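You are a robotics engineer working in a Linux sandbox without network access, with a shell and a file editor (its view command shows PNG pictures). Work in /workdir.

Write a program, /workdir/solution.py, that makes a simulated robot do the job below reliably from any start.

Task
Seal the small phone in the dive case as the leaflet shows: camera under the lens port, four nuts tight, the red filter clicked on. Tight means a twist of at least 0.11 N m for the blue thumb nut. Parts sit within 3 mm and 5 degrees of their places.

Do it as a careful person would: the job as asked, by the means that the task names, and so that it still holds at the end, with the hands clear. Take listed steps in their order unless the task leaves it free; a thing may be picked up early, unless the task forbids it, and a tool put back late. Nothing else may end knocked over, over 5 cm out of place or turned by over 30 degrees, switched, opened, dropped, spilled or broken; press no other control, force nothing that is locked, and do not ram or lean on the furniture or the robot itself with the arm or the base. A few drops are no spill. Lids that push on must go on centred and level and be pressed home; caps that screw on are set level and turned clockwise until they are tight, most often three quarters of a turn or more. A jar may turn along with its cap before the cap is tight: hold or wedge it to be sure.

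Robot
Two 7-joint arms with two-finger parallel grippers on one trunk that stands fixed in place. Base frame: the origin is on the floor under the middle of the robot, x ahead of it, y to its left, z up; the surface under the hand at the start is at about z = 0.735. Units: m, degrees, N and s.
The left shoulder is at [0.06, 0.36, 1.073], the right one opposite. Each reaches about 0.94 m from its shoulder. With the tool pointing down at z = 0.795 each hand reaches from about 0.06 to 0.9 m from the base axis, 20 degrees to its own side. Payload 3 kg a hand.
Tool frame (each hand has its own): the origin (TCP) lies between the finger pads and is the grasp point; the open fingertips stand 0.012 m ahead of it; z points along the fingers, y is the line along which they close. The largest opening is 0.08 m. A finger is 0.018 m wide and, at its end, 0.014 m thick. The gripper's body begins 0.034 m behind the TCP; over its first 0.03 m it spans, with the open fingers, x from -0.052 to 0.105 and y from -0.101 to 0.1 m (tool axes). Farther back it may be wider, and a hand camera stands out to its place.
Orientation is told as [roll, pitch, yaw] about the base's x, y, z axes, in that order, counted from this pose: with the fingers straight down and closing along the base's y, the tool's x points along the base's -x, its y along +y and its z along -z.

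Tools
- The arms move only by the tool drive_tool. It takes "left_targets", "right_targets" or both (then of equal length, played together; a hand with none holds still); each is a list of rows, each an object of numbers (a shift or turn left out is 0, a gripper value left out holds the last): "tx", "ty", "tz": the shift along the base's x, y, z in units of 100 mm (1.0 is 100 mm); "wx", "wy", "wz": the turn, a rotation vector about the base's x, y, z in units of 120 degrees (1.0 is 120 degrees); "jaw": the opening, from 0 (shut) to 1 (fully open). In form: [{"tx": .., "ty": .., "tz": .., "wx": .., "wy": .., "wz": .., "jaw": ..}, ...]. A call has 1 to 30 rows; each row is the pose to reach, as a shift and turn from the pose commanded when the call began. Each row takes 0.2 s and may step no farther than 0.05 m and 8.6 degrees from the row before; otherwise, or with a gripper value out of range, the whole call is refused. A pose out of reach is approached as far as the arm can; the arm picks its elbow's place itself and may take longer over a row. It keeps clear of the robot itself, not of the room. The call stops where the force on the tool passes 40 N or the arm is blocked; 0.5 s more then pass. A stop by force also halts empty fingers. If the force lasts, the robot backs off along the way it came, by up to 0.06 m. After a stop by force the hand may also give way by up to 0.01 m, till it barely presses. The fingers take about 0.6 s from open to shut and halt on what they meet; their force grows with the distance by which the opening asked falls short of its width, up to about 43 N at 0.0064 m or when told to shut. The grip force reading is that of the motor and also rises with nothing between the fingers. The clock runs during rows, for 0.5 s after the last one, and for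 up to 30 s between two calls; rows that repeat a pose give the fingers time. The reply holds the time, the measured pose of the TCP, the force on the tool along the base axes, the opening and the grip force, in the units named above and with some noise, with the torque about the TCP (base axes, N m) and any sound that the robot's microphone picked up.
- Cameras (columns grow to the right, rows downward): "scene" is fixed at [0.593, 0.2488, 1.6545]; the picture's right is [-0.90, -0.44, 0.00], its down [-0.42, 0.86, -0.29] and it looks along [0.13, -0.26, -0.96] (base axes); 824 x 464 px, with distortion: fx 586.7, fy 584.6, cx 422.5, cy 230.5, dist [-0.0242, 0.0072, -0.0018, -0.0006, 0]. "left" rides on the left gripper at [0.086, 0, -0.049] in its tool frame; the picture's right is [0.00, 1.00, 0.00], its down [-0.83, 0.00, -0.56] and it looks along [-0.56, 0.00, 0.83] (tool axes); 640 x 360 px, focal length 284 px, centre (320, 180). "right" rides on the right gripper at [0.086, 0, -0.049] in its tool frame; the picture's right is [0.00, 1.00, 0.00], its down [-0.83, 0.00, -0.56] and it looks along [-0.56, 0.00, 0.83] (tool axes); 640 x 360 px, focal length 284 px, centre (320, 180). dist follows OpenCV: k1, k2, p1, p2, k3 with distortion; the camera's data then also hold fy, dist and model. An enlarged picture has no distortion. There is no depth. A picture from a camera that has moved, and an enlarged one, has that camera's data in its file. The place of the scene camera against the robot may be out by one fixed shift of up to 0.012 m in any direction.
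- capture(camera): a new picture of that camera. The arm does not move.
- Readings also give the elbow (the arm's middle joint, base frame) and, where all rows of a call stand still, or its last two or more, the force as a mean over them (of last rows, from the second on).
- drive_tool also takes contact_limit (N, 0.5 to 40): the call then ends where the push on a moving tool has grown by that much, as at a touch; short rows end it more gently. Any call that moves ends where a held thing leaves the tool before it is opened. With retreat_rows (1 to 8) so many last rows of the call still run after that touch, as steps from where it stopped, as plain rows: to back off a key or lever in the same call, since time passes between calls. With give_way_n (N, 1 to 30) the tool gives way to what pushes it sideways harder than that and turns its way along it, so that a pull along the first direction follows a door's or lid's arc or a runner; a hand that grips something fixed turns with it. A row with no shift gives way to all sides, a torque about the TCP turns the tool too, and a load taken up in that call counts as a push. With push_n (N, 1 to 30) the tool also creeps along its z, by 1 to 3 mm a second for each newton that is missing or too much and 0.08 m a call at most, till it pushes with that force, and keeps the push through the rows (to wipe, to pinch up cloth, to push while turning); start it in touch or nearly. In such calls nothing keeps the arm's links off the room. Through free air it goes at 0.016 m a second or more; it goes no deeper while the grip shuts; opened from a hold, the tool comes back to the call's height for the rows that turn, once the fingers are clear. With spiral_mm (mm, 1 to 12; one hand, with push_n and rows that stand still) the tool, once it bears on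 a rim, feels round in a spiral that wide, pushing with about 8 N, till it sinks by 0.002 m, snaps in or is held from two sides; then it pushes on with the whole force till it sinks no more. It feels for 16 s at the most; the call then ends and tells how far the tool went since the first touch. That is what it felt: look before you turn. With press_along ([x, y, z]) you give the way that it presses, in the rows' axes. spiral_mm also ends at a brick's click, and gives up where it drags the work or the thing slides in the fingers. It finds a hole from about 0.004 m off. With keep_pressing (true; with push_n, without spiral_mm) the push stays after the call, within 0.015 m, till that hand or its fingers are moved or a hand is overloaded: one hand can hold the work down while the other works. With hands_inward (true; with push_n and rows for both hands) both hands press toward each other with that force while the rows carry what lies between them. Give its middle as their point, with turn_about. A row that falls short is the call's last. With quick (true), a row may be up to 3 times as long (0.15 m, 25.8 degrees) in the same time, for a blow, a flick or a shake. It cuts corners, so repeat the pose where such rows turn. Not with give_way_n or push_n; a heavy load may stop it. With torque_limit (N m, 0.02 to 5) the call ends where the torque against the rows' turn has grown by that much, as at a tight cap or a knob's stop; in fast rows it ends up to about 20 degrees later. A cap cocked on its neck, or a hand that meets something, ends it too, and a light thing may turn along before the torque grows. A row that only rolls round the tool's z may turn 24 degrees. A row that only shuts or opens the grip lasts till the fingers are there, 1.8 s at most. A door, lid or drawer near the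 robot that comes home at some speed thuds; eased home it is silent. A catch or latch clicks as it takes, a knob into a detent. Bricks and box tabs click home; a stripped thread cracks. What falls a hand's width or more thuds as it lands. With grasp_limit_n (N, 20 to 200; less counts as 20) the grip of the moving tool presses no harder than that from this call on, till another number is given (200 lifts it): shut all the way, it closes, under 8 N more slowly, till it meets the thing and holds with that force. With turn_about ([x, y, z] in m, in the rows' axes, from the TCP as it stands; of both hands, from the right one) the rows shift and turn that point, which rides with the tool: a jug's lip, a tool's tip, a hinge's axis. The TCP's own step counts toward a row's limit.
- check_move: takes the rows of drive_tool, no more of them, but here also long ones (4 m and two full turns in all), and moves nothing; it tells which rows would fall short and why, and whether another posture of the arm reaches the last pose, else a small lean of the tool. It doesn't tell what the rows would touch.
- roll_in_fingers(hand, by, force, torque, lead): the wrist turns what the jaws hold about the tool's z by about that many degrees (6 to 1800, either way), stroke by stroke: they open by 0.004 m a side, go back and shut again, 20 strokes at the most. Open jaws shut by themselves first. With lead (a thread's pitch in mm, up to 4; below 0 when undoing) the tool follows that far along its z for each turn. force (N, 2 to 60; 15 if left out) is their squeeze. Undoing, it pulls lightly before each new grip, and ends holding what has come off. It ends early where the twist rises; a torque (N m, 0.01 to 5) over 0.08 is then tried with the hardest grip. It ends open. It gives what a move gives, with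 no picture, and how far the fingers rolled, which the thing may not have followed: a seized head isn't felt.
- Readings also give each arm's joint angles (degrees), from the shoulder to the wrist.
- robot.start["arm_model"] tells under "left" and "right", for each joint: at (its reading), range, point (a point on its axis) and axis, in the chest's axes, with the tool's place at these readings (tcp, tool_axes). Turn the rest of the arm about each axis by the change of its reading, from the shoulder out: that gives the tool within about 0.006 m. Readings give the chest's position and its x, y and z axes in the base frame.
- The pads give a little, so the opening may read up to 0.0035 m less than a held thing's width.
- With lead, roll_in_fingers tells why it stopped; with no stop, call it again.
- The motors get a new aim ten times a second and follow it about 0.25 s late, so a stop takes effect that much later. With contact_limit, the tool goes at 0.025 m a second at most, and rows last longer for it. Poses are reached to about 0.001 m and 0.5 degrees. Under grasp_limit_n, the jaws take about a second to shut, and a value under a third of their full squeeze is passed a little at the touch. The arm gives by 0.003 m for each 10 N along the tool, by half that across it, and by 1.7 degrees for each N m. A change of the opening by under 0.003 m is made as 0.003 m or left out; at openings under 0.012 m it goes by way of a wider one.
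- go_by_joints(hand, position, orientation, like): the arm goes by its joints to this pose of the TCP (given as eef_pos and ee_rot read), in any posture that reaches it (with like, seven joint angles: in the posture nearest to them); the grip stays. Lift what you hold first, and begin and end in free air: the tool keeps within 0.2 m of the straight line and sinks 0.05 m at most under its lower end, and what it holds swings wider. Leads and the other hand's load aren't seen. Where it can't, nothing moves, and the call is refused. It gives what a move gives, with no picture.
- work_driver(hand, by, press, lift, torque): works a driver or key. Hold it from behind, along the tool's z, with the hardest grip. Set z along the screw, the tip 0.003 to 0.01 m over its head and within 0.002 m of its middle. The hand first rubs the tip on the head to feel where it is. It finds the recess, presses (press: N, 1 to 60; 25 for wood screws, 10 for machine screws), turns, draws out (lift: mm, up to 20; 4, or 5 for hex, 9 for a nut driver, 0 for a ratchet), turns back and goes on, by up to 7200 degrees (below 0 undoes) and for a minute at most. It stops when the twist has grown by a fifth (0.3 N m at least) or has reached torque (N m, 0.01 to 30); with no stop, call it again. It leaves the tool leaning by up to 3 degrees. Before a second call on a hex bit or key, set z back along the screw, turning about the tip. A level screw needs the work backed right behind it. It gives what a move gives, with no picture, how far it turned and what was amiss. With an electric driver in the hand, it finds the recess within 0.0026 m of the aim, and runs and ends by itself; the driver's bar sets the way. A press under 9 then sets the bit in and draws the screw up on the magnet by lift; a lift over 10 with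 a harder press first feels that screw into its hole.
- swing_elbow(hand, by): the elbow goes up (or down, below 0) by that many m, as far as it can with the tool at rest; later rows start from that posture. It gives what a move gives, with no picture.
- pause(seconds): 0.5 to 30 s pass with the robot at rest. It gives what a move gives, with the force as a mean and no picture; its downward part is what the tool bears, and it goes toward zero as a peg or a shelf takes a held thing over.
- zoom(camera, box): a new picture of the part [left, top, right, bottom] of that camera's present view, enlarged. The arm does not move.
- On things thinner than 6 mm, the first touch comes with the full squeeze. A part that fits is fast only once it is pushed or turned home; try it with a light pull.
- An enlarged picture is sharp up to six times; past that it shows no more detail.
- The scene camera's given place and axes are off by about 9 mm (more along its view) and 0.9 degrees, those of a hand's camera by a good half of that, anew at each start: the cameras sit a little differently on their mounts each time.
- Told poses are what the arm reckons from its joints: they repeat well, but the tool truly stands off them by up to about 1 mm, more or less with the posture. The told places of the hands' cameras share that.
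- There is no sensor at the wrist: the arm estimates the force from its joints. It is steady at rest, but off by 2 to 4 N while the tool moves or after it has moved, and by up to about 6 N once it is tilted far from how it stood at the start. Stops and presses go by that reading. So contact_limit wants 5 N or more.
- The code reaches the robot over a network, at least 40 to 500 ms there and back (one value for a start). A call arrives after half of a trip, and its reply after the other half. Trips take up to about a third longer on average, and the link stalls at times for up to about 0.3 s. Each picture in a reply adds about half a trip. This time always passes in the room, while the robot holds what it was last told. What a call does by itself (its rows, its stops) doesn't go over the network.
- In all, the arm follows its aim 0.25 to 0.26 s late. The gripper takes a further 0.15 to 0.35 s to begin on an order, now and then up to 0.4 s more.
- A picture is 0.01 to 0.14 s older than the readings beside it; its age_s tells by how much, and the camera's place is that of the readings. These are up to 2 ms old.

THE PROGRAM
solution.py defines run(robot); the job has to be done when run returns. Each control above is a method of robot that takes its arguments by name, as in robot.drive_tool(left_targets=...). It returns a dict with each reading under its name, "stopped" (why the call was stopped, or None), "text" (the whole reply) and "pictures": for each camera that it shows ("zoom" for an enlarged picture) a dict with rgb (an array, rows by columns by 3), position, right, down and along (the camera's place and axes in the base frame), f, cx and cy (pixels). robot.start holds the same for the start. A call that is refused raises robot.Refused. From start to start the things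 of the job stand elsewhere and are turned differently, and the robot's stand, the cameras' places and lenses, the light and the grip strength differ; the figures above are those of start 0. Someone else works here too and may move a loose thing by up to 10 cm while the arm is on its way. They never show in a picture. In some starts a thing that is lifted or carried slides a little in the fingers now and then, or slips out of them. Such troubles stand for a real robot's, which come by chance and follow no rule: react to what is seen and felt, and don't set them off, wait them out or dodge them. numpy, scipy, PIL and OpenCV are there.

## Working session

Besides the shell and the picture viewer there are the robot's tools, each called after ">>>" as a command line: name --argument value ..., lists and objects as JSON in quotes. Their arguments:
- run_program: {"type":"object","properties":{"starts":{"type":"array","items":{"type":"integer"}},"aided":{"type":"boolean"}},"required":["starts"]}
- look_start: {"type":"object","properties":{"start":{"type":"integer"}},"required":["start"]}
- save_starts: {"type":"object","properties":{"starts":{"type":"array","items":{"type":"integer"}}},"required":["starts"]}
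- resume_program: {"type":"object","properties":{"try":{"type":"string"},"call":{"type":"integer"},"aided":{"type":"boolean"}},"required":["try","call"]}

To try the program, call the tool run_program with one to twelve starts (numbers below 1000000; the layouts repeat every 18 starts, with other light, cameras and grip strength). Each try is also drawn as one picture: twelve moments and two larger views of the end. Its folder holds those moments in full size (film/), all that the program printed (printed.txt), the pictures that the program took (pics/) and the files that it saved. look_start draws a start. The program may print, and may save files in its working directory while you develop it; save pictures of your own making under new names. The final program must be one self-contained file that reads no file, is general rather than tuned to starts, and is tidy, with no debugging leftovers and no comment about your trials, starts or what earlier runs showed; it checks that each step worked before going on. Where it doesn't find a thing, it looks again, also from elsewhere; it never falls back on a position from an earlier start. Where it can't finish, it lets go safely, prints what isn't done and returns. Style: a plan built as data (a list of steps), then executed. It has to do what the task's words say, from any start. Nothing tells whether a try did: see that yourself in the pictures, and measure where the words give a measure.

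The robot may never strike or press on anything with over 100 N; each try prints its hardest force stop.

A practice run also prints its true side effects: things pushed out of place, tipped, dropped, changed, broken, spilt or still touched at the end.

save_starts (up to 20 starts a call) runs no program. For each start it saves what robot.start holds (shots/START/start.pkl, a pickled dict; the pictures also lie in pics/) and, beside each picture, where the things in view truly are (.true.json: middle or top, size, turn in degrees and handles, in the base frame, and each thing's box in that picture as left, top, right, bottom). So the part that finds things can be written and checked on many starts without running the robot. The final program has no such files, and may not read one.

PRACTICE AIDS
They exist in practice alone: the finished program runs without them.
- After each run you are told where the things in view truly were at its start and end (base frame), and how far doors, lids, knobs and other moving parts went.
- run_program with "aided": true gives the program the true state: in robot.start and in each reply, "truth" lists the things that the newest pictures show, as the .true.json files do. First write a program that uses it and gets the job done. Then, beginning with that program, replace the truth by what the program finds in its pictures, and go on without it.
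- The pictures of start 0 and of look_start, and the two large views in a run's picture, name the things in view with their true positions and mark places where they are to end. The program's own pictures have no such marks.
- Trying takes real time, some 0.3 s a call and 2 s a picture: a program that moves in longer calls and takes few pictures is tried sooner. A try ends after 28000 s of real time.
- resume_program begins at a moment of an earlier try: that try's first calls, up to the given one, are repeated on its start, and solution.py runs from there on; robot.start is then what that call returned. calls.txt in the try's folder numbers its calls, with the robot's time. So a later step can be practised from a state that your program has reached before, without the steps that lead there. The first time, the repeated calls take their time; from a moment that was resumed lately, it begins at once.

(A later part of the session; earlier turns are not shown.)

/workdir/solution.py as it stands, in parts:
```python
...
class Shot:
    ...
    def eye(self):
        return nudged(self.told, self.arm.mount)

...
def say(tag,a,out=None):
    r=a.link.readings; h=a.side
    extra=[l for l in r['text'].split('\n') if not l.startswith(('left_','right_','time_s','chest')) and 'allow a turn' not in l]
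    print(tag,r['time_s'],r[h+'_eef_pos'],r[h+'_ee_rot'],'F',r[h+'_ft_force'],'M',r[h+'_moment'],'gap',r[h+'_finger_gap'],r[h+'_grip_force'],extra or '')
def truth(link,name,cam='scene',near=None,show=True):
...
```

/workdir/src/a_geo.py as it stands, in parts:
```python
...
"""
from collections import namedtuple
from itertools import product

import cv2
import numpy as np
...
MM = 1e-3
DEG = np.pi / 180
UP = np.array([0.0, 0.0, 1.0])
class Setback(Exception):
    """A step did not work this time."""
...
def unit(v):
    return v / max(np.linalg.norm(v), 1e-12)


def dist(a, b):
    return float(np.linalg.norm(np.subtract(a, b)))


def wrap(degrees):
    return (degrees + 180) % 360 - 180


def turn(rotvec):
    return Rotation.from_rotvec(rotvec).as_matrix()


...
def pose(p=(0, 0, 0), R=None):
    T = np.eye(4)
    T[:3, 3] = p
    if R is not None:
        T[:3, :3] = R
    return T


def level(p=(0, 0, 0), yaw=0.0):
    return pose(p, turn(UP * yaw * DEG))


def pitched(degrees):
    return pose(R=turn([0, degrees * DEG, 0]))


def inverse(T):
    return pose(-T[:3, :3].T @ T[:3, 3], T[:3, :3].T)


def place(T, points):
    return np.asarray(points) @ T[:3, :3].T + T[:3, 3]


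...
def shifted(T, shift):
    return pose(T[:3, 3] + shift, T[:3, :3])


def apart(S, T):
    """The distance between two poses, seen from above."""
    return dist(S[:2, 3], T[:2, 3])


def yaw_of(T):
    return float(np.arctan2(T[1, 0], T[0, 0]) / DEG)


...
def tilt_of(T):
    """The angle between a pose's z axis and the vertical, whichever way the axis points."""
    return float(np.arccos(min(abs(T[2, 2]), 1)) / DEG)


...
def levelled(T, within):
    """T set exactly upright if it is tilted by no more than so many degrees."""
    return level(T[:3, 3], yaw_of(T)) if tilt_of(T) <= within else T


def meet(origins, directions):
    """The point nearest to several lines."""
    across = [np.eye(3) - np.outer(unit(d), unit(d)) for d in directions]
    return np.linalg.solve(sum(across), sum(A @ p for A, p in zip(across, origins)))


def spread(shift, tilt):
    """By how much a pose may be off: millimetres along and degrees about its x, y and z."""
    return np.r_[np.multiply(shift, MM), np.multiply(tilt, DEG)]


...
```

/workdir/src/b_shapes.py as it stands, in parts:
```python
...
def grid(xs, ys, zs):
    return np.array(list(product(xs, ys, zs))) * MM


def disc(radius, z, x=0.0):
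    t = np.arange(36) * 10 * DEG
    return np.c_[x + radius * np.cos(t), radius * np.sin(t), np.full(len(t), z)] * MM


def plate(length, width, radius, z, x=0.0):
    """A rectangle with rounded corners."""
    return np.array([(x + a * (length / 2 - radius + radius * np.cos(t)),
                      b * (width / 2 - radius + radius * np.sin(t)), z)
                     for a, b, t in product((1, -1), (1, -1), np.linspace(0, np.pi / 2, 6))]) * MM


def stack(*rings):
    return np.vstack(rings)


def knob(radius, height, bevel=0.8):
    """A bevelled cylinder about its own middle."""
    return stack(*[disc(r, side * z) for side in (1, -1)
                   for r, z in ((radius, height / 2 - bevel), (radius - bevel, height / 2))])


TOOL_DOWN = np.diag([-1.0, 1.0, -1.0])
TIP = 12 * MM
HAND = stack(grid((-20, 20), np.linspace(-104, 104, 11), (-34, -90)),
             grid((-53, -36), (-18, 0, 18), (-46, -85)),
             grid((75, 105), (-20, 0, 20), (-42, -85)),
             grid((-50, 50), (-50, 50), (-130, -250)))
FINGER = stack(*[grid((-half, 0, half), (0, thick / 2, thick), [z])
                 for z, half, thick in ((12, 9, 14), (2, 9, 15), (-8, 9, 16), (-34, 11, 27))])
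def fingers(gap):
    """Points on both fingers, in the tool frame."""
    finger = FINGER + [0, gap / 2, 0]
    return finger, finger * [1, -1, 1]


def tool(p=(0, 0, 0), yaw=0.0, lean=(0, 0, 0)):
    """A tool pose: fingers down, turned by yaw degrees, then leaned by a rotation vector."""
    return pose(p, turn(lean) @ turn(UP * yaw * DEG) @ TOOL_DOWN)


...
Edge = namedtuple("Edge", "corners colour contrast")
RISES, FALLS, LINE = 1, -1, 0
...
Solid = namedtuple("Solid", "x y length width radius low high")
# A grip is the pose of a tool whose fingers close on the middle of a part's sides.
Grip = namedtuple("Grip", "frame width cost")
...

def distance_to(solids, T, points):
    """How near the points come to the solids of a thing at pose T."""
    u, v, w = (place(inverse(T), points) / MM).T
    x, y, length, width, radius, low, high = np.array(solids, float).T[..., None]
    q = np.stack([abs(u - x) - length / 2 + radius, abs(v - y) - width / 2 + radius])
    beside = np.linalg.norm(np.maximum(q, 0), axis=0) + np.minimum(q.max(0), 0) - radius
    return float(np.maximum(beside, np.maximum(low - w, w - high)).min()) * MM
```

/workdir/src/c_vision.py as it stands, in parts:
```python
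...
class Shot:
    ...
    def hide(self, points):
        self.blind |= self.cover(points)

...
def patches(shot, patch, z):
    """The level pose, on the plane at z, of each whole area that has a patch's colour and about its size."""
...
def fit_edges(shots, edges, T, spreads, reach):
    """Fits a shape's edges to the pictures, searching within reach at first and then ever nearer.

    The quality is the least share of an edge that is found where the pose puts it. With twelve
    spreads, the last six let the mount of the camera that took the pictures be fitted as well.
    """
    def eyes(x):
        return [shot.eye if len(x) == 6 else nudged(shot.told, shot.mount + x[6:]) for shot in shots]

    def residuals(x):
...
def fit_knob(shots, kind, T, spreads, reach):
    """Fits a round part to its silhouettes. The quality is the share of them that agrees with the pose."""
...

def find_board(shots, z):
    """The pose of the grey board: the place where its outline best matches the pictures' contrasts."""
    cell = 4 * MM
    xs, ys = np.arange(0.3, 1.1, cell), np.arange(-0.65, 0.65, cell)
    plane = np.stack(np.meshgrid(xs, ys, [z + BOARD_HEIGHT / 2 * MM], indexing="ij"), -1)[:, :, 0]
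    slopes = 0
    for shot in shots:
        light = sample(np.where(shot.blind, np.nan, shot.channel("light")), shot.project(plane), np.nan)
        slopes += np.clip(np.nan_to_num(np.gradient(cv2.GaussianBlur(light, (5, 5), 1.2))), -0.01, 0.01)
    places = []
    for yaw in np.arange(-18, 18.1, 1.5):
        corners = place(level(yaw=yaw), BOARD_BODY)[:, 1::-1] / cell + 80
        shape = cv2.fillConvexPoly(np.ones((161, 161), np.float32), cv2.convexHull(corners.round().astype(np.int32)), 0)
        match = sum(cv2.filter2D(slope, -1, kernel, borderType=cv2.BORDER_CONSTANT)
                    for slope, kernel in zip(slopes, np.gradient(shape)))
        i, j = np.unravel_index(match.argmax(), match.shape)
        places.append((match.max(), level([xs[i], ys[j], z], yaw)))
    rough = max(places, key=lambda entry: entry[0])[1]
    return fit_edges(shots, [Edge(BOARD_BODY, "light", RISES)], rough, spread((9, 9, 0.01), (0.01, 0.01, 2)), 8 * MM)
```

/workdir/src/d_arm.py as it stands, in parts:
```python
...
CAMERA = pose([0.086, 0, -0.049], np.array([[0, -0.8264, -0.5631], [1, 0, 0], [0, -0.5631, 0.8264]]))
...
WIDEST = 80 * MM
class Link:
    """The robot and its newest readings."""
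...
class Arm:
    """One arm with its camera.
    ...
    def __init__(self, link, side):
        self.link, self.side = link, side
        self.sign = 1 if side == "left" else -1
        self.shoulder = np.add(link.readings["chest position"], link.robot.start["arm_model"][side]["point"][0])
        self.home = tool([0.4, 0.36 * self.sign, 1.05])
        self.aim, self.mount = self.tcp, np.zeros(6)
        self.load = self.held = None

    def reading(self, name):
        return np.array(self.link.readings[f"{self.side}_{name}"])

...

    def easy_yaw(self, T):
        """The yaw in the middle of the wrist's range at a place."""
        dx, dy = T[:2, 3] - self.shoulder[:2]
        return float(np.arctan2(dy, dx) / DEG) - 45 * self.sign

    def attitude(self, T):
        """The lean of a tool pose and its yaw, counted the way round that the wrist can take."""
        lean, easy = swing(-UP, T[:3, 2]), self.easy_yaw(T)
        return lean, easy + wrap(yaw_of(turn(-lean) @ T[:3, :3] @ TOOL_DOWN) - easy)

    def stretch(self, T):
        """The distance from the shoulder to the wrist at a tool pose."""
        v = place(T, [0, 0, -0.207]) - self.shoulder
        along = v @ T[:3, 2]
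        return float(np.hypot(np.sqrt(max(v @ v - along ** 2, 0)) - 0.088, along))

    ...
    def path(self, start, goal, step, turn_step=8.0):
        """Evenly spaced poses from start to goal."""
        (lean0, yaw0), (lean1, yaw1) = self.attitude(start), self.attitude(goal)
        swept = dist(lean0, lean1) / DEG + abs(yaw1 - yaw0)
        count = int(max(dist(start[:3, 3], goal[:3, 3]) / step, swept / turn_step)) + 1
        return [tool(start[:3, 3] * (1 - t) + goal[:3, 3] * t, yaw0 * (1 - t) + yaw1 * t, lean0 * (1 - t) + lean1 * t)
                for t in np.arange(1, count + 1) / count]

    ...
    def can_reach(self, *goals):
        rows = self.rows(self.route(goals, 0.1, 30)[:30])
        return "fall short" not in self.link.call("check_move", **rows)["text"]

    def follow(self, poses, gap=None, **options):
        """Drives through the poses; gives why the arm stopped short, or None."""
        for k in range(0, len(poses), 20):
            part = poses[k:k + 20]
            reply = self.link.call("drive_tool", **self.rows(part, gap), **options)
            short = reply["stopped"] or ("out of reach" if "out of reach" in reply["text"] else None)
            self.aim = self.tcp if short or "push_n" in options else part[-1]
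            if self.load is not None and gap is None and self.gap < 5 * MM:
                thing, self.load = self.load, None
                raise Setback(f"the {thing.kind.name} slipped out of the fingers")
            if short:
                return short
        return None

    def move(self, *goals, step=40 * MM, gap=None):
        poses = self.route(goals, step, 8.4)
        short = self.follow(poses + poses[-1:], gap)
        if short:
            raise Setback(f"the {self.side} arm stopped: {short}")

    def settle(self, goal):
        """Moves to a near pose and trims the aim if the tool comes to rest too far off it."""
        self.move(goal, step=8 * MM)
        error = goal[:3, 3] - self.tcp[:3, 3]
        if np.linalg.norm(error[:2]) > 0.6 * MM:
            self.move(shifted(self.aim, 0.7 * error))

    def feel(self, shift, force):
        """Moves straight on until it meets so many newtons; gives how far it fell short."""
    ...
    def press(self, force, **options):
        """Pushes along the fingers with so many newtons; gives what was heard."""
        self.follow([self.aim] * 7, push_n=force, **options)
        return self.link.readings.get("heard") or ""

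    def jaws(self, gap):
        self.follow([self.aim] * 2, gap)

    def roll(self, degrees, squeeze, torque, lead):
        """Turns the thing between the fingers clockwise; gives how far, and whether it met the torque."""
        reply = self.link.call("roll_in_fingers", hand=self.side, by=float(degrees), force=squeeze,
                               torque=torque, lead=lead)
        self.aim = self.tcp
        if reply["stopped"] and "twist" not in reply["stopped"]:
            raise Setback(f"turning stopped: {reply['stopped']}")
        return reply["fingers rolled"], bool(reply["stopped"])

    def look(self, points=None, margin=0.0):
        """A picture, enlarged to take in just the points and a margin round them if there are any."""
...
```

```bash
cd /workdir; cp -r src w/src_v1; python - <<'EOF'
import re
p='src/a_geo.py'; s=open(p).read()
s=s.replace("""from collections import namedtuple
from itertools import product
""","""from collections import namedtuple
from heapq import heappop, heappush
from itertools import islice, product
""")
s=s.replace('''def spread(shift, tilt):''','''def cheapest(options, surcharge):
    """Yields options by their cost plus a surcharge, which is worked out only where it matters."""
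    queue = sorted((option.cost, False, k) for k, option in enumerate(options))
    while queue and queue[0][0] < np.inf:
        cost, charged, k = heappop(queue)
        if charged:
            yield options[k]
        else:
            heappush(queue, (cost + surcharge(options[k]), True, k))


def spread(shift, tilt):''')
open(p,'w').write(s)

p='src/b_shapes.py'; s=open(p).read()
a=s.index('# A grip is the pose'); b=s.index('def distance_to')
s=s[:a]+'''# A grip is the pose of a tool whose fingers close on the middle of a part's sides. With a final
# grip the part can be assembled; any other only serves to lay it down better.
Grip = namedtuple("Grip", "frame width cost final")
# A patch is the coloured area by which a part is spotted.
Patch = namedtuple("Patch", "colour x z length width")
# Bites are how far the fingertips may pass a grip's middle, the best first. A round kind has no edges.
Kind = namedtuple("Kind", "name body opaque patch edges solids grips bites")
# A seat is a part's place in the housing. The part enters it by depth, is aimed at it from hover
# above it, and is let go with the fingers at opening.
Seat = namedtuple("Seat", "name kind place depth hover opening")


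def grips(places, yaws, width, cost=0.0, final=True):
    return [Grip(tool(np.array([x, 0, z]) * MM, yaw), width * MM, cost, final) for (x, z), yaw in product(places, yaws)]


def round_kind(name, colour, diameter, height):
    body = knob(diameter / 2 - 0.15, height)
    by_rim = [Grip(pitched(flip) @ tool(yaw=yaw), diameter * MM, 0.0, True)
              for flip, yaw in product((0, 180), range(0, 360, 15))]
    by_faces = [Grip(pose(R=turn([side * 90 * DEG, 0, 0])) @ pitched(spin), height * MM, 4.0, False)
                for side, spin in product((1, -1), (0, 180))]
    return Kind(name, body, [body], Patch(colour, 0, 0, diameter, diameter), [],
                [Solid(0, 0, diameter, diameter, diameter / 2, -height / 2, height / 2)],
                by_rim + by_faces, (3.5, 2, 0.5, -1))


STUDS = [(73, 38), (-73, -38), (-73, 38), (73, -38)]
CASE_BODY = stack(plate(166, 100, 11.4, 0), plate(166, 100, 11.4, 15))
CASE_RIM = [Edge(stack(plate(166, 100, 11.4, 1), plate(166, 100, 11.4, 15)), "yellow", FALLS),
            Edge(plate(129, 95.1, 8.1, 16), "light", LINE)]
CASE_FLOOR = [Edge(plate(81.7, 51.5, 3.9, 4.1, x=-14.15), "yellow", RISES),
              Edge(disc(6.5, 4.1, x=46.85), "yellow", RISES)]
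CASE = Kind("housing", CASE_BODY, [CASE_BODY], Patch("yellow", 0, 10, 166, 100), CASE_RIM + CASE_FLOOR,
            [Solid(0, 0, 166, 100, 11, 0, 4)]
            + [solid for s in (1, -1) for solid in (Solid(s * 72.5, 0, 21, 100, 0, 0, 16),
                                                    Solid(0, s * 47.5, 144, 5, 0, 0, 16),
                                                    Solid(s * 77, 0, 42, 56, 0, 0, 8.5))]
            + [Solid(x, y, 10, 10, 5, 0, 30) for x, y in STUDS],
            grips([(72.5, 14), (-72.5, 14)], (90, -90), 21, final=False), (4, 2.5, 1))
PHONE_BODY = stack(plate(118, 56, 8, 0), plate(118, 56, 8, 9))
PHONE = Kind("phone", PHONE_BODY, [PHONE_BODY], Patch("teal", 0, 9, 115, 53),
             [Edge(plate(114.8, 52.8, 6.5, 9), "teal", FALLS), Edge(disc(7.2, 9.1, x=44), "teal", RISES)],
             [Solid(0, 0, 118, 56, 8, 0, 9)],
             grips([(0, 4.5)], (0, 180), 56) + grips([(18, 4.5), (-18, 4.5)], (0, 180), 56, 2.0, False), (3, 1.5, 0))
HANDLE = stack(*[plate(49.7 - cut, 15.5 - cut, 3 - cut / 2, z, x=-12)
                 for z, cut in ((6.8, 0), (15.2, 0), (16.7, 0.8), (17.8, 3), (18.2, 5.8))])
PORT = stack(disc(13.95, 5.5, x=44.1), disc(13.95, 15, x=44.1))
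LID = Kind("lid", stack(plate(166, 100, 11, 0), plate(166, 100, 11, 5)), [HANDLE, PORT], Patch("yellow", -12, 13, 50, 16),
           [Edge(HANDLE, "yellow", FALLS), Edge(PORT, "light", RISES), Edge(disc(10.2, 15.3, x=44.1), "light", FALLS)],
           [Solid(0, 0, 166, 100, 11, 0, 5), Solid(-12, 0, 50, 16, 3, 0, 18), Solid(44, 0, 28, 28, 14, 0, 15)],
           grips([(-3, 11.5)], [180], 15.5) + grips([(-3, 11.5)], [0], 15.5, final=False), (4, 2.5, 1))
NUT = round_kind("nut", "blue", 18, 11)
FILTER = round_kind("filter", "red", 35, 13)
PHONE_SEAT = Seat("phone", PHONE, (0, 0, 4), 12, 35, 59)
LID_SEAT = Seat("lid", LID, (0, 0, 16), 14, 28, 32)
NUT_SEATS = [Seat(f"nut {k}", NUT, (x, y, 30.5), 5, 45, 28) for k, (x, y) in enumerate(STUDS, 1)]
FILTER_SEAT = Seat("filter", FILTER, (44.1, 0, 31.3), 6, 45, 42)
THREAD, NUT_DOWN, FILTER_DOWN = 0.8, 26.4, 29.9
BOARD_DEPTH, BOARD_WIDTH, BOARD_HEIGHT = 270, 520, 6
BOARD_BODY = grid((-BOARD_DEPTH / 2, BOARD_DEPTH / 2), (-BOARD_WIDTH / 2, BOARD_WIDTH / 2), (0, BOARD_HEIGHT))
BOARD_SOLID = Solid(0, 0, BOARD_DEPTH + 3, BOARD_WIDTH + 3, 0, -50, BOARD_HEIGHT - 0.5)


'''+s[b:]
open(p,'w').write(s)

p='src/c_vision.py'; s=open(p).read()
s=s.replace('''def find_board(shots, z):''','''def fit_part(shots, kind, T, spreads, reach):
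    return fit_edges(shots, kind.edges, T, spreads, reach) if kind.edges else fit_knob(shots, kind, T, spreads, reach)


def find_part(shots, kind, guess, spreads):
    """Fits a part that lies near a guess, trying the ways in which it may lie."""
    mark = np.array([kind.patch.x, 0, kind.patch.z]) * MM
    middle, heading, sightings = place(guess, mark), yaw_of(guess), []
    for shot in shots:
        seen = sorted(patches(shot, kind.patch, middle[2]), key=lambda T: dist(T[:3, 3], middle))
        sightings += [(shot.eye[:3, 3], T) for T in seen[:1] if dist(T[:3, 3], middle) < 35 * MM]
    if len(sightings) > 1:
        middle = meet([eye for eye, _ in sightings], [T[:3, 3] - eye for eye, T in sightings])
        heading += wrap(2 * (yaw_of(sightings[0][1]) - heading)) / 2
    if kind.edges:
        starts = [level(middle, heading + flip) @ pose(-mark) for flip in (0, 180)]
    else:
        starts = [pose(middle)] + [level(middle, yaw) @ pitched(tilt) for tilt, step in ((40, 90), (90, 45))
                                   for yaw in range(0, 4 * step, step)]
    fits = []
    for start in starts:
        fits.append(fit_part(shots, kind, start, spreads, (10 if kind.edges else 5) * MM))
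        if fits[-1].quality > 0.9:
            break
    return max(fits, key=lambda fit: fit.quality + 0.05 * (fit is fits[0]))


def find_board(shots, z):''')
open(p,'w').write(s)

p='src/d_arm.py'; s=open(p).read()
s=s.replace('''    def easy_yaw(self, T):''','''    def extent(self, T):
        """Points round the hand and its load, with the tool at a pose."""
        load = [place(self.held, self.load.kind.body)] if self.load else []
        return place(T, stack(HAND, *fingers(self.gap), *load))

    def easy_yaw(self, T):''')
s=s.replace('''            if self.load is not None and gap is None and self.gap < 5 * MM:
                thing, self.load = self.load, None
                raise Setback(f"the {thing.kind.name} slipped out of the fingers")
''','''            if self.load:
                self.load.pose = self.tcp @ self.held
                if self.gap < 5 * MM:
                    thing, self.load = self.load, None
                    raise Setback(f"the {thing.kind.name} slipped out of the fingers")
''')
open(p,'w').write(s)
EOF
cat > src/e_bench.py <<'EOF'
# ------------------------------------------------------------------------------------- bench

CRUISE = 45 * MM
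# Places in the board's frame. Things are set down on the board or on the table before it
# (x from, x to, half width, height). The leaflet stands behind the board and leans back.
SURFACES = [(-130, 130, 255, BOARD_HEIGHT), (-370, -145, 280, 0)]
LEAFLET_FOOT, LEAFLET_SLOPE = 150 * MM, 1.4


class Thing:
    """A part. Once it is assembled, seated is its pose in the housing's frame."""

    def __init__(self, kind, T):
        self.kind, self.pose, self.seated = kind, T, None

    @property
    def body(self):
        return place(self.pose, self.kind.body)


class Bench:
    """What is known of the table, the board and the parts. misses are places where a part was sought in vain."""

    def __init__(self):
        self.table, self.board, self.case = 0.735, None, None
        self.loose, self.assembled, self.misses = [], {}, []

    @property
    def things(self):
        for thing in self.assembled.values():
            thing.pose = self.case.pose @ thing.seated
        return [self.case, *self.assembled.values(), *self.loose]

    def sightings(self, shots, kind):
        """The poses at which the pictures show things of a kind round the board, the likeliest first."""
        z = self.table + (BOARD_HEIGHT + kind.patch.z) * MM - kind.body[:, 2].min()
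        groups = []
        for T in (T for shot in shots for T in patches(shot, kind.patch, z)):
            x, y, _ = place(inverse(self.board), T[:3, 3]) / MM
            near = [group for group in groups if apart(group[0], T) < (15 + kind.patch.width / 5) * MM]
            if near:
                near[0].append(T)
            elif -400 < x < 180 and abs(y) < 400:
                groups.append([T])
        groups.sort(key=lambda group: 3 * self.doubt(group[0]) - len(group))
        return [level(np.mean([T[:3, 3] for T in group], 0) - UP * kind.patch.z * MM, yaw_of(group[0]))
                for group in groups]

    def doubt(self, T):
        return sum(apart(T, miss) < 25 * MM for miss in self.misses)

    def note(self, shots):
        """Notes where the pictures show the board and the parts. A part that they miss stays where it was."""
        board = find_board(shots, self.table)
        if board.quality > 0.4:
            self.board = levelled(board.pose, 5)
        if self.board is None:
            raise Setback("the board is not to be seen")
        for T in self.sightings(shots, CASE)[:1]:
            self.case = self.case or Thing(CASE, T)
            if apart(T, self.case.pose) > 10 * MM:
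                before = yaw_of(self.case.pose)
                self.case.pose = level(T[:3, 3], before + wrap(2 * (yaw_of(T) - before)) / 2)
        if self.case is None:
            raise Setback("the housing is not to be seen")
        fixed = [thing for thing in self.things if thing.seated is not None]
        for kind in (PHONE, LID, NUT, FILTER):
            same = [thing for thing in fixed if thing.kind is kind]
            seen = [T for T in self.sightings(shots, kind) if all(apart(T, thing.pose) > 22 * MM for thing in same)]
            seen = seen if kind is NUT else seen[:1 - len(same)]
            if seen:
                self.loose = [thing for thing in self.loose if thing.kind is not kind] + [Thing(kind, T) for T in seen]

    def choose(self, kind):
        """The loose thing of a kind to take next."""
        things = [thing for thing in self.loose if thing.kind is kind]
        if not things:
            raise Setback(f"no loose {kind.name} is to be seen")
        return min(things, key=lambda thing: self.doubt(thing.pose) + apart(thing.pose, self.case.pose))

    def support(self, points):
        """The height of the surface that lies under all of the points, or None."""
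        x, y, _ = (place(inverse(self.board), points) / MM).T
        return next((self.table + height * MM for near, far, half, height in SURFACES
                     if near < x.min() and x.max() < far and abs(y).max() < half), None)

    def spots(self):
        return place(self.board, grid(range(-330, 100, 20), range(-240, 241, 30), [0]))

    def leaflet_height(self, points):
        return self.table + (place(inverse(self.board), points)[:, 0] - LEAFLET_FOOT) * LEAFLET_SLOPE

    def rise(self, points):
        """By how much the points must be raised to pass over everything."""
        return max(float((np.maximum(self.leaflet_height(points), self.table + CRUISE) - points[:, 2]).max()), 0.0)

    def hazard(self, T, opening, ignore=None):
        """The cost of the open hand's nearness to things at a pose: infinite if it would touch one."""
        points = place(T, stack(HAND, *fingers(opening)))
        margin = np.r_[np.full(len(HAND), 2 * MM), np.zeros(2 * len(FINGER))]
        points[:, 2] -= margin
        gaps = np.array([points[:, 2].min() - self.table, distance_to([BOARD_SOLID], self.board, points)]
                        + [distance_to(thing.kind.solids, thing.pose, points) for thing in self.things if thing is not ignore])
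        overhang = max((self.leaflet_height(points) - points[:, 2])[:len(HAND)].max(), 0)
        return np.inf if gaps.min() < 0.7 * MM else float(2 * np.exp(-gaps / (3 * MM)).sum() + overhang / (10 * MM))

    def room(self, thing, T):
        """The distance from a thing at a pose to the nearest other thing."""
        return min(min(distance_to(other.kind.solids, other.pose, place(T, thing.kind.body) + UP * 3 * MM),
                       distance_to(thing.kind.solids, T, other.body))
                   for other in self.things if other is not thing)


EOF
cat > src/f_job.py <<'EOF'
# --------------------------------------------------------------------------------------- job

ATTEMPTS = 5
LOOKOUTS = [((0.52, 0.28, 1.10), 10), ((0.55, 0.05, 1.10), 10), ((0.40, 0.15, 1.08), 25)]
# A view is the wrist's twist, the hand's pitch, and the camera's distance as a share of the usual one.
TWO_VIEWS = [(-45, -10, 1.05), (45, 0, 1.0)]
SIX_VIEWS = [(90, 10, 1.0), (45, -20, 0.85), (0, 15, 0.8), (0, -15, 1.1), (-45, 20, 0.9), (-90, 0, 1.0)]
SIGHT = turn([0, -29 * DEG, 0]) @ UP
PITCHES = np.arange(-90, 90.1, 7.5)
ANYWHERE = spread((20, 20, 20), (15, 15, 15))
LEVEL = spread((4, 4, 1), (0.15, 0.15, 2))
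AS_IT_LAY = spread((3, 3, 0.03), (0.05, 0.05, 2))
IN_THE_FINGERS = spread((1.5, 0.5, 1.5), (0.3, 3, 0.5))
MOUNT = spread((5, 5, 5), (0.6, 0.6, 0.6))
Grasp = namedtuple("Grasp", "cost arm pose way width opening final")
Option = namedtuple("Option", "cost pose")


class Job:
    """The steps of the job and the skills that they are made of."""

    def __init__(self, robot):
        link = Link(robot)
        self.arms = [Arm(link, "left"), Arm(link, "right")]
        self.bench = Bench()
        self.attempt, self.random, self.case_brought = 0, np.random.default_rng(0), False

    def vary(self, scale):
        """A change to make a repeated attempt differ from the first."""
        return self.random.uniform(-1, 1, np.shape(scale)) * scale * min(self.attempt, 1)

    # Moving

    def nearer_arm(self, thing):
        return min(self.arms, key=lambda arm: dist(arm.shoulder, thing.pose[:3, 3]))

    def cross(self, arm, goal, gap=None):
        """Rises clear of the things on the table, passes over them and comes down at a pose."""
        way = [shifted(T, UP * self.bench.rise(arm.extent(T))) if self.bench.board is not None else T
               for T in [arm.aim, *arm.path(arm.aim, goal, 0.12, 33)]]
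        if dist(way[0], arm.aim) > MM:
            arm.move(way[0], step=12 * MM)
        arm.move(*way[1:], gap=gap)
        if dist(way[-1], goal) > 0.1 * MM:
            arm.move(goal, step=12 * MM)

    def make_way(self, arm):
        for other in self.arms:
            if other is not arm and dist(other.aim, other.home) > 0.02:
                self.cross(other, other.home)

    def travel(self, arm, goal, gap=None):
        self.make_way(arm)
        self.cross(arm, goal, gap)

    # Looking

    def survey(self):
        shots = []
        for arm, ((x, y, z), pitch) in product(self.arms, LOOKOUTS):
            where = np.array([x, y * arm.sign, z]) + self.vary([0.05, 0.05, 0.04])
            self.travel(arm, tool(where, self.vary(20)) @ pitched(pitch), 15 * MM)
            shots.append(arm.look())
        self.bench.note(shots)

    def viewpoint(self, arm, thing, twist, pitch, share):
        """A tool pose from which the camera sees a thing, leaning toward the shoulder as far as it must."""
        target = thing.body.mean(0)
        distance = share * (0.14 + 0.36 * np.ptp(thing.kind.body[:, 0]))
        yaw = arm.easy_yaw(thing.pose) + twist * arm.sign + self.vary(20)
        axis = unit(np.cross(UP, arm.shoulder - target))
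        options = []
        for lean, back in product(range(0, 61, 6), (1, 1.25, 1.6, 2)):
            T = tool(target, yaw, axis * lean * DEG) @ pitched(pitch + self.vary(4))
            T = T @ pose(-CAMERA[:3, 3] - back * distance * SIGHT)
            options.append(Option(2 * arm.strain(T) + lean / 20 + 4 * (back - 1), T))
        for option in islice(cheapest(options, lambda o: self.bench.rise(arm.extent(o.pose)) / (5 * MM)), 6):
            if arm.can_reach(option.pose):
                return option.pose
        return None

    def pictures(self, arm, views, *things):
        """For each thing its pictures from several views, which are aimed at the first."""
        self.make_way(arm)
        shots = []
        for view in views:
            goal = self.viewpoint(arm, things[0], *view)
            if goal is not None:
                self.cross(arm, goal)
                shots.append([arm.look(thing.body, 20 * MM) for thing in things])
        if len(shots) < 2:
            raise Setback(f"the {arm.side} camera cannot get to see the {things[0].kind.name}")
        return list(zip(*shots))

    def accept(self, thing, fit):
        if fit.quality < 0.55:
            self.bench.misses.append(thing.pose)
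            raise Setback(f"the {thing.kind.name} is not seen where it should be")
        thing.pose = fit.pose

    def locate(self, thing, arm):
        shots, = self.pictures(arm, TWO_VIEWS, thing)
        self.accept(thing, find_part(shots, thing.kind, thing.pose, ANYWHERE))
        thing.pose = levelled(thing.pose, 2 if thing.kind.edges else 5)

    def glance(self, thing, arm, spreads):
        """Corrects a thing's pose by a picture from where the hand stands."""
        shot = arm.look(thing.body, 8 * MM)
        for shape in arm.load.kind.opaque if arm.load and arm.load is not thing else []:
            shot.hide(place(arm.load.pose, shape))
        self.accept(thing, fit_part([shot], thing.kind, thing.pose, spreads, 5 * MM))

    def measure(self, thing, arm):
        """A part's pose in the housing's frame."""
        case = self.bench.case
        if thing.seated is not None:
            thing.pose = case.pose @ thing.seated
        close, wide = self.pictures(arm, TWO_VIEWS, thing, case)
        self.accept(case, fit_edges(wide, CASE_RIM, case.pose, LEVEL, 8 * MM))
        self.accept(thing, find_part(close, thing.kind, thing.pose, ANYWHERE))
        case.pose = levelled(case.pose, 2)
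        return inverse(case.pose) @ thing.pose

    def calibrate(self):
        """Finds how each camera sits on its mount, and the table's height, from views round the housing."""
        case = self.bench.case
        for arm in sorted(self.arms, key=lambda arm: -arm.sign * case.pose[1, 3]):
            shots, = self.pictures(arm, SIX_VIEWS, case)
            fit = find_part(shots, case.kind, case.pose, np.r_[ANYWHERE, MOUNT])
            self.accept(case, fit)
            case.pose, arm.mount = levelled(case.pose, 2), fit.mount
            surface = self.bench.support(case.pose[None, :3, 3])
            if surface and tilt_of(case.pose) < 0.1:
                self.bench.table += 0.6 * (case.pose[2, 3] - surface)

    # Handling

    def grasps(self, thing, seat):
        """The ways to grasp a thing. Those that cannot take it straight to its seat cost more."""
        kind = thing.kind
        for arm, grip, pitch in product(self.arms, kind.grips, PITCHES):
            T = thing.pose @ grip.frame @ pitched(pitch)
            if T[2, 2] > -0.6:
                continue
            onward = arm.strain(self.seat_pose(seat) @ grip.frame) if seat and kind.edges else 0.0
            final = grip.final and pitch == 0 and onward < np.inf
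            cost = (grip.cost + 0.5 * (arm is not self.nearer_arm(thing)) + tilt_of(T) / 60 + self.vary(0.7)
                    + (onward if final else 5 + abs(pitch) / 90 + abs(pitch - np.clip(pitch, -22.5, 45)) / 15))
            down = UP if final else unit(T[2, :3] * [-1, 0, -1])
            for rank, bite in enumerate(kind.bites):
                G = T @ pose(-down * (TIP * down[2] + 9 * MM * abs(down[0]) - bite * MM))
                strain = arm.strain(G)
                for play, risk in ((12, 0.0), (7, 1.0), (3.5, 2.5)):
                    yield Grasp(cost + strain + 0.9 * rank + risk, arm, G, G[:3, :3] @ down,
                                grip.width, grip.width + play * MM, final)

    def pick_up(self, thing, seat=None):
        """Finds a thing exactly, grasps it and lifts it; gives the grasp."""
        self.locate(thing, self.nearer_arm(thing))
        if any(apart(thing.pose, other.pose) < 9 * MM and other.kind is thing.kind
               for other in self.bench.assembled.values()):
            self.bench.misses.append(thing.pose)
            raise Setback(f"that {thing.kind.name} is already in place")
        options = cheapest(list(self.grasps(thing, seat)), lambda g: self.bench.hazard(g.pose, g.opening))
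        for grasp in islice(options, 40):
            arm, above = grasp.arm, shifted(grasp.pose, -grasp.way * 35 * MM)
            self.make_way(arm)
            if arm.can_reach(above, grasp.pose):
                break
        else:
            raise Setback(f"no hand can grasp the {thing.kind.name}")
        held = inverse(grasp.pose) @ thing.pose
        self.cross(arm, above, grasp.opening)
        self.glance(thing, arm, AS_IT_LAY)
        goal = thing.pose @ inverse(held) if thing.kind.edges else shifted(grasp.pose, thing.pose[:3, 3] - place(grasp.pose, held[:3, 3]))
        arm.settle(shifted(goal, -grasp.way * 16 * MM))
        if arm.feel(grasp.way * 16 * MM, 8) > 2 * MM:
            raise Setback(f"the fingers met something on the way to the {thing.kind.name}")
        held[:3, 3] += place(inverse(arm.tcp), goal[:3, 3]) * [1, 0, 1]
        arm.jaws(0)
        if arm.gap < 5 * MM or grasp.final and not -4.5 * MM < arm.gap - grasp.width < 2 * MM:
            arm.jaws(grasp.opening)
            raise Setback(f"the fingers did not close squarely on the {thing.kind.name}")
        arm.load, arm.held = thing, pose(held[:3, 3], TOOL_DOWN) if grasp.final and not thing.kind.edges else held
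        arm.move(shifted(arm.aim, -grasp.way * 20 * MM), step=6 * MM)
        return grasp

    def places(self, arm):
        """The tool poses at which the load would stand on a surface, as upright as the hand allows."""
        thing, bench = arm.load, self.bench
        lowest = {pitch: arm.extent(tool() @ pitched(pitch))[:, 2] for pitch in PITCHES}
        pitch = min((pitch for pitch, z in lowest.items() if z[:len(HAND)].min() > z[len(HAND):].min() + 3 * MM),
                    key=lambda pitch: tilt_of(tool() @ pitched(pitch) @ arm.held) + abs(pitch) / 20)
        for spot, yaw in product(bench.spots(), range(0, 360, 30)):
            T = tool(spot, yaw) @ pitched(pitch)
            T = shifted(T, (spot - place(T, arm.held[:3, 3])) * [1, 1, 0])
            surface = bench.support(place(T @ arm.held, thing.kind.body * (1 if thing.kind.edges else 2)))
            if surface:
                T[2, 3] = surface - lowest[pitch].min()
                handy = dist(spot[:2], (0.42, 0) if thing is bench.case else (0.55, 0.1 * arm.sign)) / 0.1
                crosswise = 4 * abs((T @ arm.held)[1, 0]) if thing.kind.edges else 0
                yield Option(arm.strain(T) + handy + crosswise + self.vary(0.3), T)

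    def put_down(self, arm):
        thing = arm.load
        opening = min(arm.gap + 12 * MM, WIDEST)

        def crowding(option):
            room = self.bench.room(thing, option.pose @ arm.held)
            return np.inf if room < 10 * MM else (6 * np.exp(-room / (20 * MM))
                                                  + self.bench.hazard(shifted(option.pose, UP * 2 * MM), opening, thing))

        self.make_way(arm)
        goal = next((option.pose for option in islice(cheapest(list(self.places(arm)), crowding), 40)
                     if arm.can_reach(shifted(option.pose, UP * CRUISE), option.pose)), None)
        if goal is None:
            raise Setback(f"there is no place to put the {thing.kind.name} down")
        self.cross(arm, shifted(goal, UP * 20 * MM))
        arm.feel(-UP * 24 * MM, 7)
        self.release(arm, opening)
        thing.pose = level((goal @ arm.held)[:3, 3], yaw_of(thing.pose))

    def release(self, arm, opening):
        arm.load = None
        arm.jaws(opening)
        arm.move(shifted(arm.aim, UP * 25 * MM), step=6 * MM)

    def let_go(self):
        """Puts down what the hands hold and draws them back."""
        for arm in sorted(self.arms, key=lambda arm: arm.load is not None):
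            try:
                if arm.load:
                    self.put_down(arm)
            except Setback:
                if arm.load:
                    arm.feel(-UP * (arm.extent(arm.aim)[:, 2].min() - self.bench.table + 4 * MM), 7)
                    self.release(arm, min(arm.gap + 6 * MM, WIDEST))
            self.cross(arm, arm.home)

    def recover(self):
        self.let_go()
        self.survey()
        if self.case_brought:
            self.bring_case()

    # Assembling

    def bring_case(self):
        """Sees to it that the housing stands level where both hands reach its studs."""
        case = self.bench.case
        self.locate(case, self.nearer_arm(case))
        studs = place(case.pose, [seat.place for seat in NUT_SEATS] * np.array(MM))
        if tilt_of(case.pose) > 0.1 or any(arm.stretch(tool(stud)) > 0.65 for arm, stud in product(self.arms, studs)):
            self.put_down(self.pick_up(case).arm)
            self.locate(case, self.nearer_arm(case))
        self.case_brought = True

    def seat_pose(self, seat):
        """Where a part belongs. The filter belongs on the lid's port, wherever the lid sits."""
        offset = self.bench.assembled["lid"].seated[:3, 3] * [1, 1, 0] if seat is FILTER_SEAT else 0
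        return self.bench.case.pose @ pose(np.array(seat.place) * MM + offset)

    def fetch(self, seat):
        """Gets a seat's part into a final grip, laying it down better first if need be; gives the arm."""
        thing = self.bench.choose(seat.kind)
        for _ in range(4):
            grasp = self.pick_up(thing, seat)
            if grasp.final:
                return grasp.arm
            self.put_down(grasp.arm)
        raise Setback(f"the {seat.kind.name} does not come to lie where it can be taken well")

    def insert(self, seat):
        """Puts a part in its seat and checks that it sits there."""
        bench, arm = self.bench, self.fetch(seat)
        thing = arm.load

        def goal(yaw, height=0.0):
            return self.seat_pose(seat) @ level(UP * height * MM, yaw) @ inverse(arm.held)

        yaw = min([0] if seat.kind.edges else range(0, 360, 15),
                  key=lambda yaw: arm.strain(goal(yaw)) + bench.hazard(goal(yaw), seat.opening * MM, thing)
                  + dist(place(goal(yaw), CAMERA[:3, 3]), bench.case.pose[:3, 3]) / -0.1)
        self.travel(arm, goal(yaw, seat.hover))
        self.glance(thing, arm, IN_THE_FINGERS)
        arm.held = inverse(arm.tcp) @ thing.pose
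        self.glance(bench.case, arm, LEVEL)
        if tilt_of(goal(yaw)) > 8:
            raise Setback(f"the {thing.kind.name} has turned in the fingers")
        arm.settle(goal(yaw, seat.depth + 4))
        arm.feel(-UP * (seat.depth + 6) * MM, 7)
        for search in ({}, {"spiral_mm": 3}):
            if (arm.tcp - goal(yaw))[2, 3] > 2 * MM:
                arm.press(8, **search)
        if (arm.tcp - goal(yaw))[2, 3] > 0.7 * seat.depth * MM:
            raise Setback(f"the {thing.kind.name} does not go in")
        self.release(arm, seat.opening * MM)
        thing.pose = self.seat_pose(seat)
        seated = self.measure(thing, arm)
        if not self.sits(seated, seat):
            raise Setback(f"the {thing.kind.name} does not sit in its place")
        bench.loose.remove(thing)
        thing.seated, bench.assembled[seat.name] = seated, thing
        bench.case.kind = CASE._replace(edges=CASE_RIM)

    def sits(self, seated, seat):
        x, y, z = seated[:3, 3] / MM - seat.place
        return (np.hypot(x, y) < 2.5 and z < 1.5
                and (tilt_of(seated) < 2 and abs(yaw_of(seated)) < 3 if seat.kind.edges else tilt_of(seated) < 8))

    def nut_grip(self, seat, yaw):
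        """The tool pose at which the fingers straddle a nut on its stud."""
        x, y, _ = np.array(seat.place) * MM
        z = max(self.bench.assembled[seat.name].seated[2, 3], NUT_DOWN * MM) + TIP - NUT.bites[0] * MM
        return tool(place(self.bench.case.pose, [x, y, z]), yaw)

    def aim_at_nut(self, arm, seat, yaw):
        """Goes above a nut on its stud; gives the exact pose to grip it."""
        self.travel(arm, shifted(self.nut_grip(seat, yaw), UP * seat.hover * MM), seat.opening * MM)
        self.glance(self.bench.case, arm, LEVEL)
        return self.nut_grip(seat, yaw)

    def straddle(self, arm, goal):
        arm.settle(shifted(goal, UP * 14 * MM))
        if arm.feel(-UP * 14 * MM, 8) > 2 * MM:
            raise Setback("the fingers met something on the way to a nut")

    def screw_down(self, seat):
        """Spins a nut down its stud, with a grip too light to turn the housing along."""
        nut = self.bench.assembled[seat.name]
        arm = self.nearer_arm(nut)
        for _ in range(7):
            self.straddle(arm, self.aim_at_nut(arm, seat, arm.easy_yaw(nut.pose) + 70))
            rolled, met = arm.roll(760, 10, 0.08, THREAD)
            nut.seated = shifted(nut.seated, -UP * rolled / 360 * THREAD * MM)
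            if met or nut.seated[2, 3] < NUT_DOWN * MM:
                nut.seated = self.measure(nut, arm)
                if nut.seated[2, 3] < (NUT_DOWN + 0.6) * MM:
                    return
        raise Setback("the nut does not go down")

    def tighten(self, *seats):
        """Tightens two opposite nuts, one with each hand; meanwhile the other hand's fingers cage the other nut."""
        seats = sorted(seats, key=lambda seat: -self.seat_pose(seat)[1, 3])
        dx, dy = (self.seat_pose(seats[0]) - self.seat_pose(seats[1]))[:2, 3]
        yaws = np.arctan2(dy, dx) / DEG + np.array([180, 0])
        goals = [self.aim_at_nut(*entry) for entry in zip(self.arms, seats, yaws)]
        entries = [shifted(goal, [0, 0.15 * arm.sign, 0.07]) for arm, goal in zip(self.arms, goals)]
        self.straddle(self.arms[1], goals[1])
        self.cross(self.arms[0], entries[0])
        self.cross(self.arms[0], shifted(goals[0], UP * 25 * MM))
        self.straddle(self.arms[0], goals[0])
        for (arm, goal), other in zip(zip(self.arms, goals), self.arms[::-1]):
            other.jaws(21 * MM)
            self.twist(arm, goal)
            arm.move(goal, gap=28 * MM)
        for arm, goal, entry in zip(self.arms, goals, entries):
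            arm.move(shifted(goal, UP * 25 * MM), step=8 * MM, gap=28 * MM)
            arm.move(entry)

    def twist(self, arm, goal):
        """Turns a nut until it has stood the proof torque three times running, with firm strokes between."""
        start, proofs = goal @ level(yaw=-22), 0
        for _ in range(14):
            arm.settle(start)
            proofs = proofs + 1 if arm.roll(45, 60, 0.14, THREAD)[1] else 0
            if proofs == 3:
                return
            if proofs:
                arm.settle(start)
                arm.roll(45, 60, 0.24, THREAD)
        raise Setback("the nut does not get tight")

    def click(self, seat):
        """Presses on the filter with the closed fingertips until it clicks."""
        thing = self.bench.assembled[seat.name]
        arm = self.nearer_arm(thing)
        top = thing.seated[:3, 3] + UP * (thing.kind.body[:, 2].max() + TIP)
        self.travel(arm, tool(place(self.bench.case.pose, top + UP * seat.hover * MM), arm.easy_yaw(thing.pose)), 0)
        self.glance(self.bench.case, arm, LEVEL)
        arm.settle(tool(place(self.bench.case.pose, top + UP * 6 * MM), arm.easy_yaw(thing.pose)))
        arm.feel(-UP * 10 * MM, 7)
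        clicked = any(arm.press(force) for force in (15, 20, 25, 30))
        arm.move(shifted(arm.aim, UP * 25 * MM), step=6 * MM)
        thing.seated = self.measure(thing, arm)
        if not self.sits(thing.seated, seat) or not clicked and thing.seated[2, 3] > (FILTER_DOWN + 0.6) * MM:
            raise Setback("the filter does not click on")


Step = namedtuple("Step", "task action arguments")
PLAN = [
    Step("find the housing", Job.survey, ()),
    Step("calibrate the cameras", Job.calibrate, ()),
    Step("find the parts", Job.survey, ()),
    Step("bring the housing within reach of both hands", Job.bring_case, ()),
    Step("calibrate the cameras at the place of work", Job.calibrate, ()),
    Step("lay the phone in, camera at the port's end", Job.insert, [PHONE_SEAT]),
    Step("put the lid on, port over the camera", Job.insert, [LID_SEAT]),
    *[step for seat in NUT_SEATS for step in (Step(f"set {seat.name} on its stud", Job.insert, [seat]),
                                              Step(f"screw {seat.name} down", Job.screw_down, [seat]))],
    Step("tighten nuts 1 and 2", Job.tighten, NUT_SEATS[:2]),
    Step("tighten nuts 3 and 4", Job.tighten, NUT_SEATS[2:]),
    Step("set the filter on the port", Job.insert, [FILTER_SEAT]),
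    Step("click the filter on", Job.click, [FILTER_SEAT]),
    Step("draw the hands back", Job.let_go, ()),
]


def carry_out(job, step):
    """Does a step, looking over the table anew after each setback; tells whether it worked."""
    for job.attempt in range(ATTEMPTS):
        try:
            if job.attempt:
                job.recover()
            step.action(job, *step.arguments)
            return True
        except Setback as setback:
            print(f"Setback at '{step.task}': {setback}")
    return False


def run(robot):
    job = Job(robot)
    for k, step in enumerate(PLAN):
        if not carry_out(job, step):
            try:
                job.let_go()
            except Setback as setback:
                print(f"The hands are not clear: {setback}")
            print("Not done: " + "; ".join(step.task for step in PLAN[k:]))
            return
    print("Done: the phone is sealed in, four nuts are tight and the filter is clicked on.")
EOF
cat > w/log.py <<'EOF'


# ---- dev logging
import pickle, time, functools, base64, traceback
np.set_printoptions(suppress=True, linewidth=200)
_L={}
def show(T): return f'{(T[:3,3]*1e3).round(1)} yaw {yaw_of(T):.1f} tilt {tilt_of(T):.1f}'
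def P(*a): print(f"[{_L['link'].readings.get('time_s',0):7.1f} c{_L['n']} p{_L['pic']}]",*a,flush=True)
def hook(cls,name):
    def deco(f):
        old=getattr(cls,name)
        setattr(cls,name,lambda *a,**k:f(old,*a,**k)); return f
    return deco
@hook(Link,'call')
def _(old,self,control,**k):
    _L['link']=self; _L['n']+=1
    r=old(self,control,**k)
    if r.get('pictures'): _L['pic']+=len(r['pictures'])
    if 'truth' in r: _L['truth']=r['truth']
    if control=='check_move':
        if 'fall short' in r['text']: P('   check:',r['text'][:200])
    else:
        ex=[l[:130] for l in r['text'].split('\n') if l.startswith(('stopped','heard','fingers rolled','strokes','since','spiral','felt')) and 'as much as was asked' not in l or 'out of reach' in l or 'spiral_mm' in k and not l.startswith(('left_','right_','time_s','chest'))]
        if ex: P('  ',control,ex)
    return r
@hook(Arm,'feel')
def _(old,self,shift,force):
    s=old(self,shift,force); P(f'   feel {self.side} {np.linalg.norm(shift)*1e3:.1f} short {s*1e3:.1f} F',self.reading('ft_force'),'gap',self.gap); return s
@hook(Arm,'press')
def _(old,self,force,**k):
    a=self.tcp; s=old(self,force,**k); P(f'   press {force} {k} moved',((self.tcp-a)[:3,3]*1e3).round(1),s); return s
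@hook(Job,'accept')
def _(old,self,thing,fit):
    P(f'  fit {thing.kind.name} q {fit.quality:.2f}',show(fit.pose),'| d',((fit.pose-thing.pose)[:3,3]*1e3).round(1), (np.r_[fit.mount[:3]*1e3,fit.mount[3:]/DEG].round(2) if _L.get('cal') and fit.mount is not None else ''))
    return old(self,thing,fit)
@hook(Job,'measure')
def _(old,self,thing,arm):
    s=old(self,thing,arm); P('  measured',thing.kind.name,show(s)); return s
@hook(Job,'pick_up')
def _(old,self,thing,seat=None):
    g=old(self,thing,seat); a=g.arm
    P(f'  grasp {thing.kind.name} {a.side} cost {g.cost:.1f} final {g.final} lean {tilt_of(g.pose):.0f} yaw {a.attitude(g.pose)[1]:.0f} stretch {a.stretch(g.pose):.3f} open {g.opening*1e3:.0f} gap {a.gap*1e3:.1f} grip',a.reading('grip_force'),'held',(a.held[:3,3]*1e3).round(1),f'{tilt_of(a.held):.0f}'); return g
@hook(Job,'put_down')
def _(old,self,arm):
    t=arm.load; old(self,arm); P('  put',t.kind.name,show(t.pose),f'lean {tilt_of(arm.aim):.0f}')
@hook(Bench,'note')
def _(old,self,shots):
    try: old(self,shots)
    finally:
        if self.case: P('  board',show(self.board),'|','; '.join(f'{t.kind.name} {(t.pose[:2,3]*1e3).round()}' for t in self.things))
_fb=find_board
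def find_board(shots,z):
    f=_fb(shots,z); P(f'  board q {f.quality:.2f}'); return f
def _state(job):
    b=job.bench; t=lambda t:(t.kind.name,t.pose,t.seated)
    return dict(mount=[a.mount for a in job.arms],table=b.table,board=b.board,case=t(b.case) if b.case else None,loose=[t(x) for x in b.loose],assembled={k:t(x) for k,x in b.assembled.items()},brought=job.case_brought,shoulder=[a.shoulder for a in job.arms])
def _restore(job,s):
    K={k.name:k for k in (CASE,PHONE,LID,NUT,FILTER)}; b=job.bench
    def t(e):
        x=Thing(K[e[0]],e[1]); x.seated=e[2]; return x
    for a,m in zip(job.arms,s['mount']): a.mount=m
    b.table,b.board,b.case,b.loose,b.assembled,job.case_brought=s['table'],s['board'],t(s['case']),[t(e) for e in s['loose']],{k:t(e) for k,e in s['assembled'].items()},s['brought']
    if b.assembled: b.case.kind=CASE._replace(edges=CASE_RIM)
_co=carry_out
def carry_out(job,step):
    k=[s.task for s in PLAN].index(step.task); _L.setdefault('link',job.arms[0].link)
    if RESUME:
        if k<RESUME[0]: return True
        if k==RESUME[0]: _restore(job,pickle.loads(base64.b64decode(RESUME[1])))
    if k>=STOP: return True
    _L['cal']='calibrate' in step.task
    P(f'== {k} {step.task}  (real {time.time()-_L["t0"]:.0f} s, table {job.bench.table*1e3:.1f})')
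    pickle.dump(_state(job),open(f'state{k}.pkl','wb'))
    return _co(job,step)
_run=run
def run(robot):
    _L.update(n=0,pic=0,t0=time.time())
    robot.start.setdefault("arm_model",{s:{"point":[[0.06,0.36*k,0]]} for s,k in (("left",1),("right",-1))})
    _run(robot); P(f'end real {time.time()-_L["t0"]:.0f} s')
RESUME=None; STOP=99
EOF
cat > w/build.py <<'EOF'
"""build.py [final] [stop=K] [resume=RUN:K] [extra=file]"""
import sys,glob,base64,re
s=''.join(open(f).read() for f in sorted(glob.glob('/workdir/src/*.py')))
o=dict(a.split('=') if '=' in a else (a,1) for a in sys.argv[1:])
if 'final' not in o:
    s+=open('/workdir/w/log.py').read()
    if 'stop' in o: s+=f"STOP={o['stop']}\n"
    if 'resume' in o:
        r,k=o['resume'].split(':'); d=glob.glob(f'/workdir/runs/{r}_*')[0]
        s+=f"RESUME=({k},{base64.b64encode(open(f'{d}/state{k}.pkl','rb').read())!r})\n"
        print(d,[l for l in open(d+'/printed.txt') if f'== {k} ' in l])
    if 'extra' in o: s+=open(o['extra']).read()
open('/workdir/solution.py','w').write(s)
compile(s,'solution.py','exec')
EOF
python w/build.py && python -c "import solution" && wc solution.py; python -m pyflakes solution.py 2>&1 | head
```

```text
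 1312  7574 62163 solution.py
python3.13: No module named pyflakes
```

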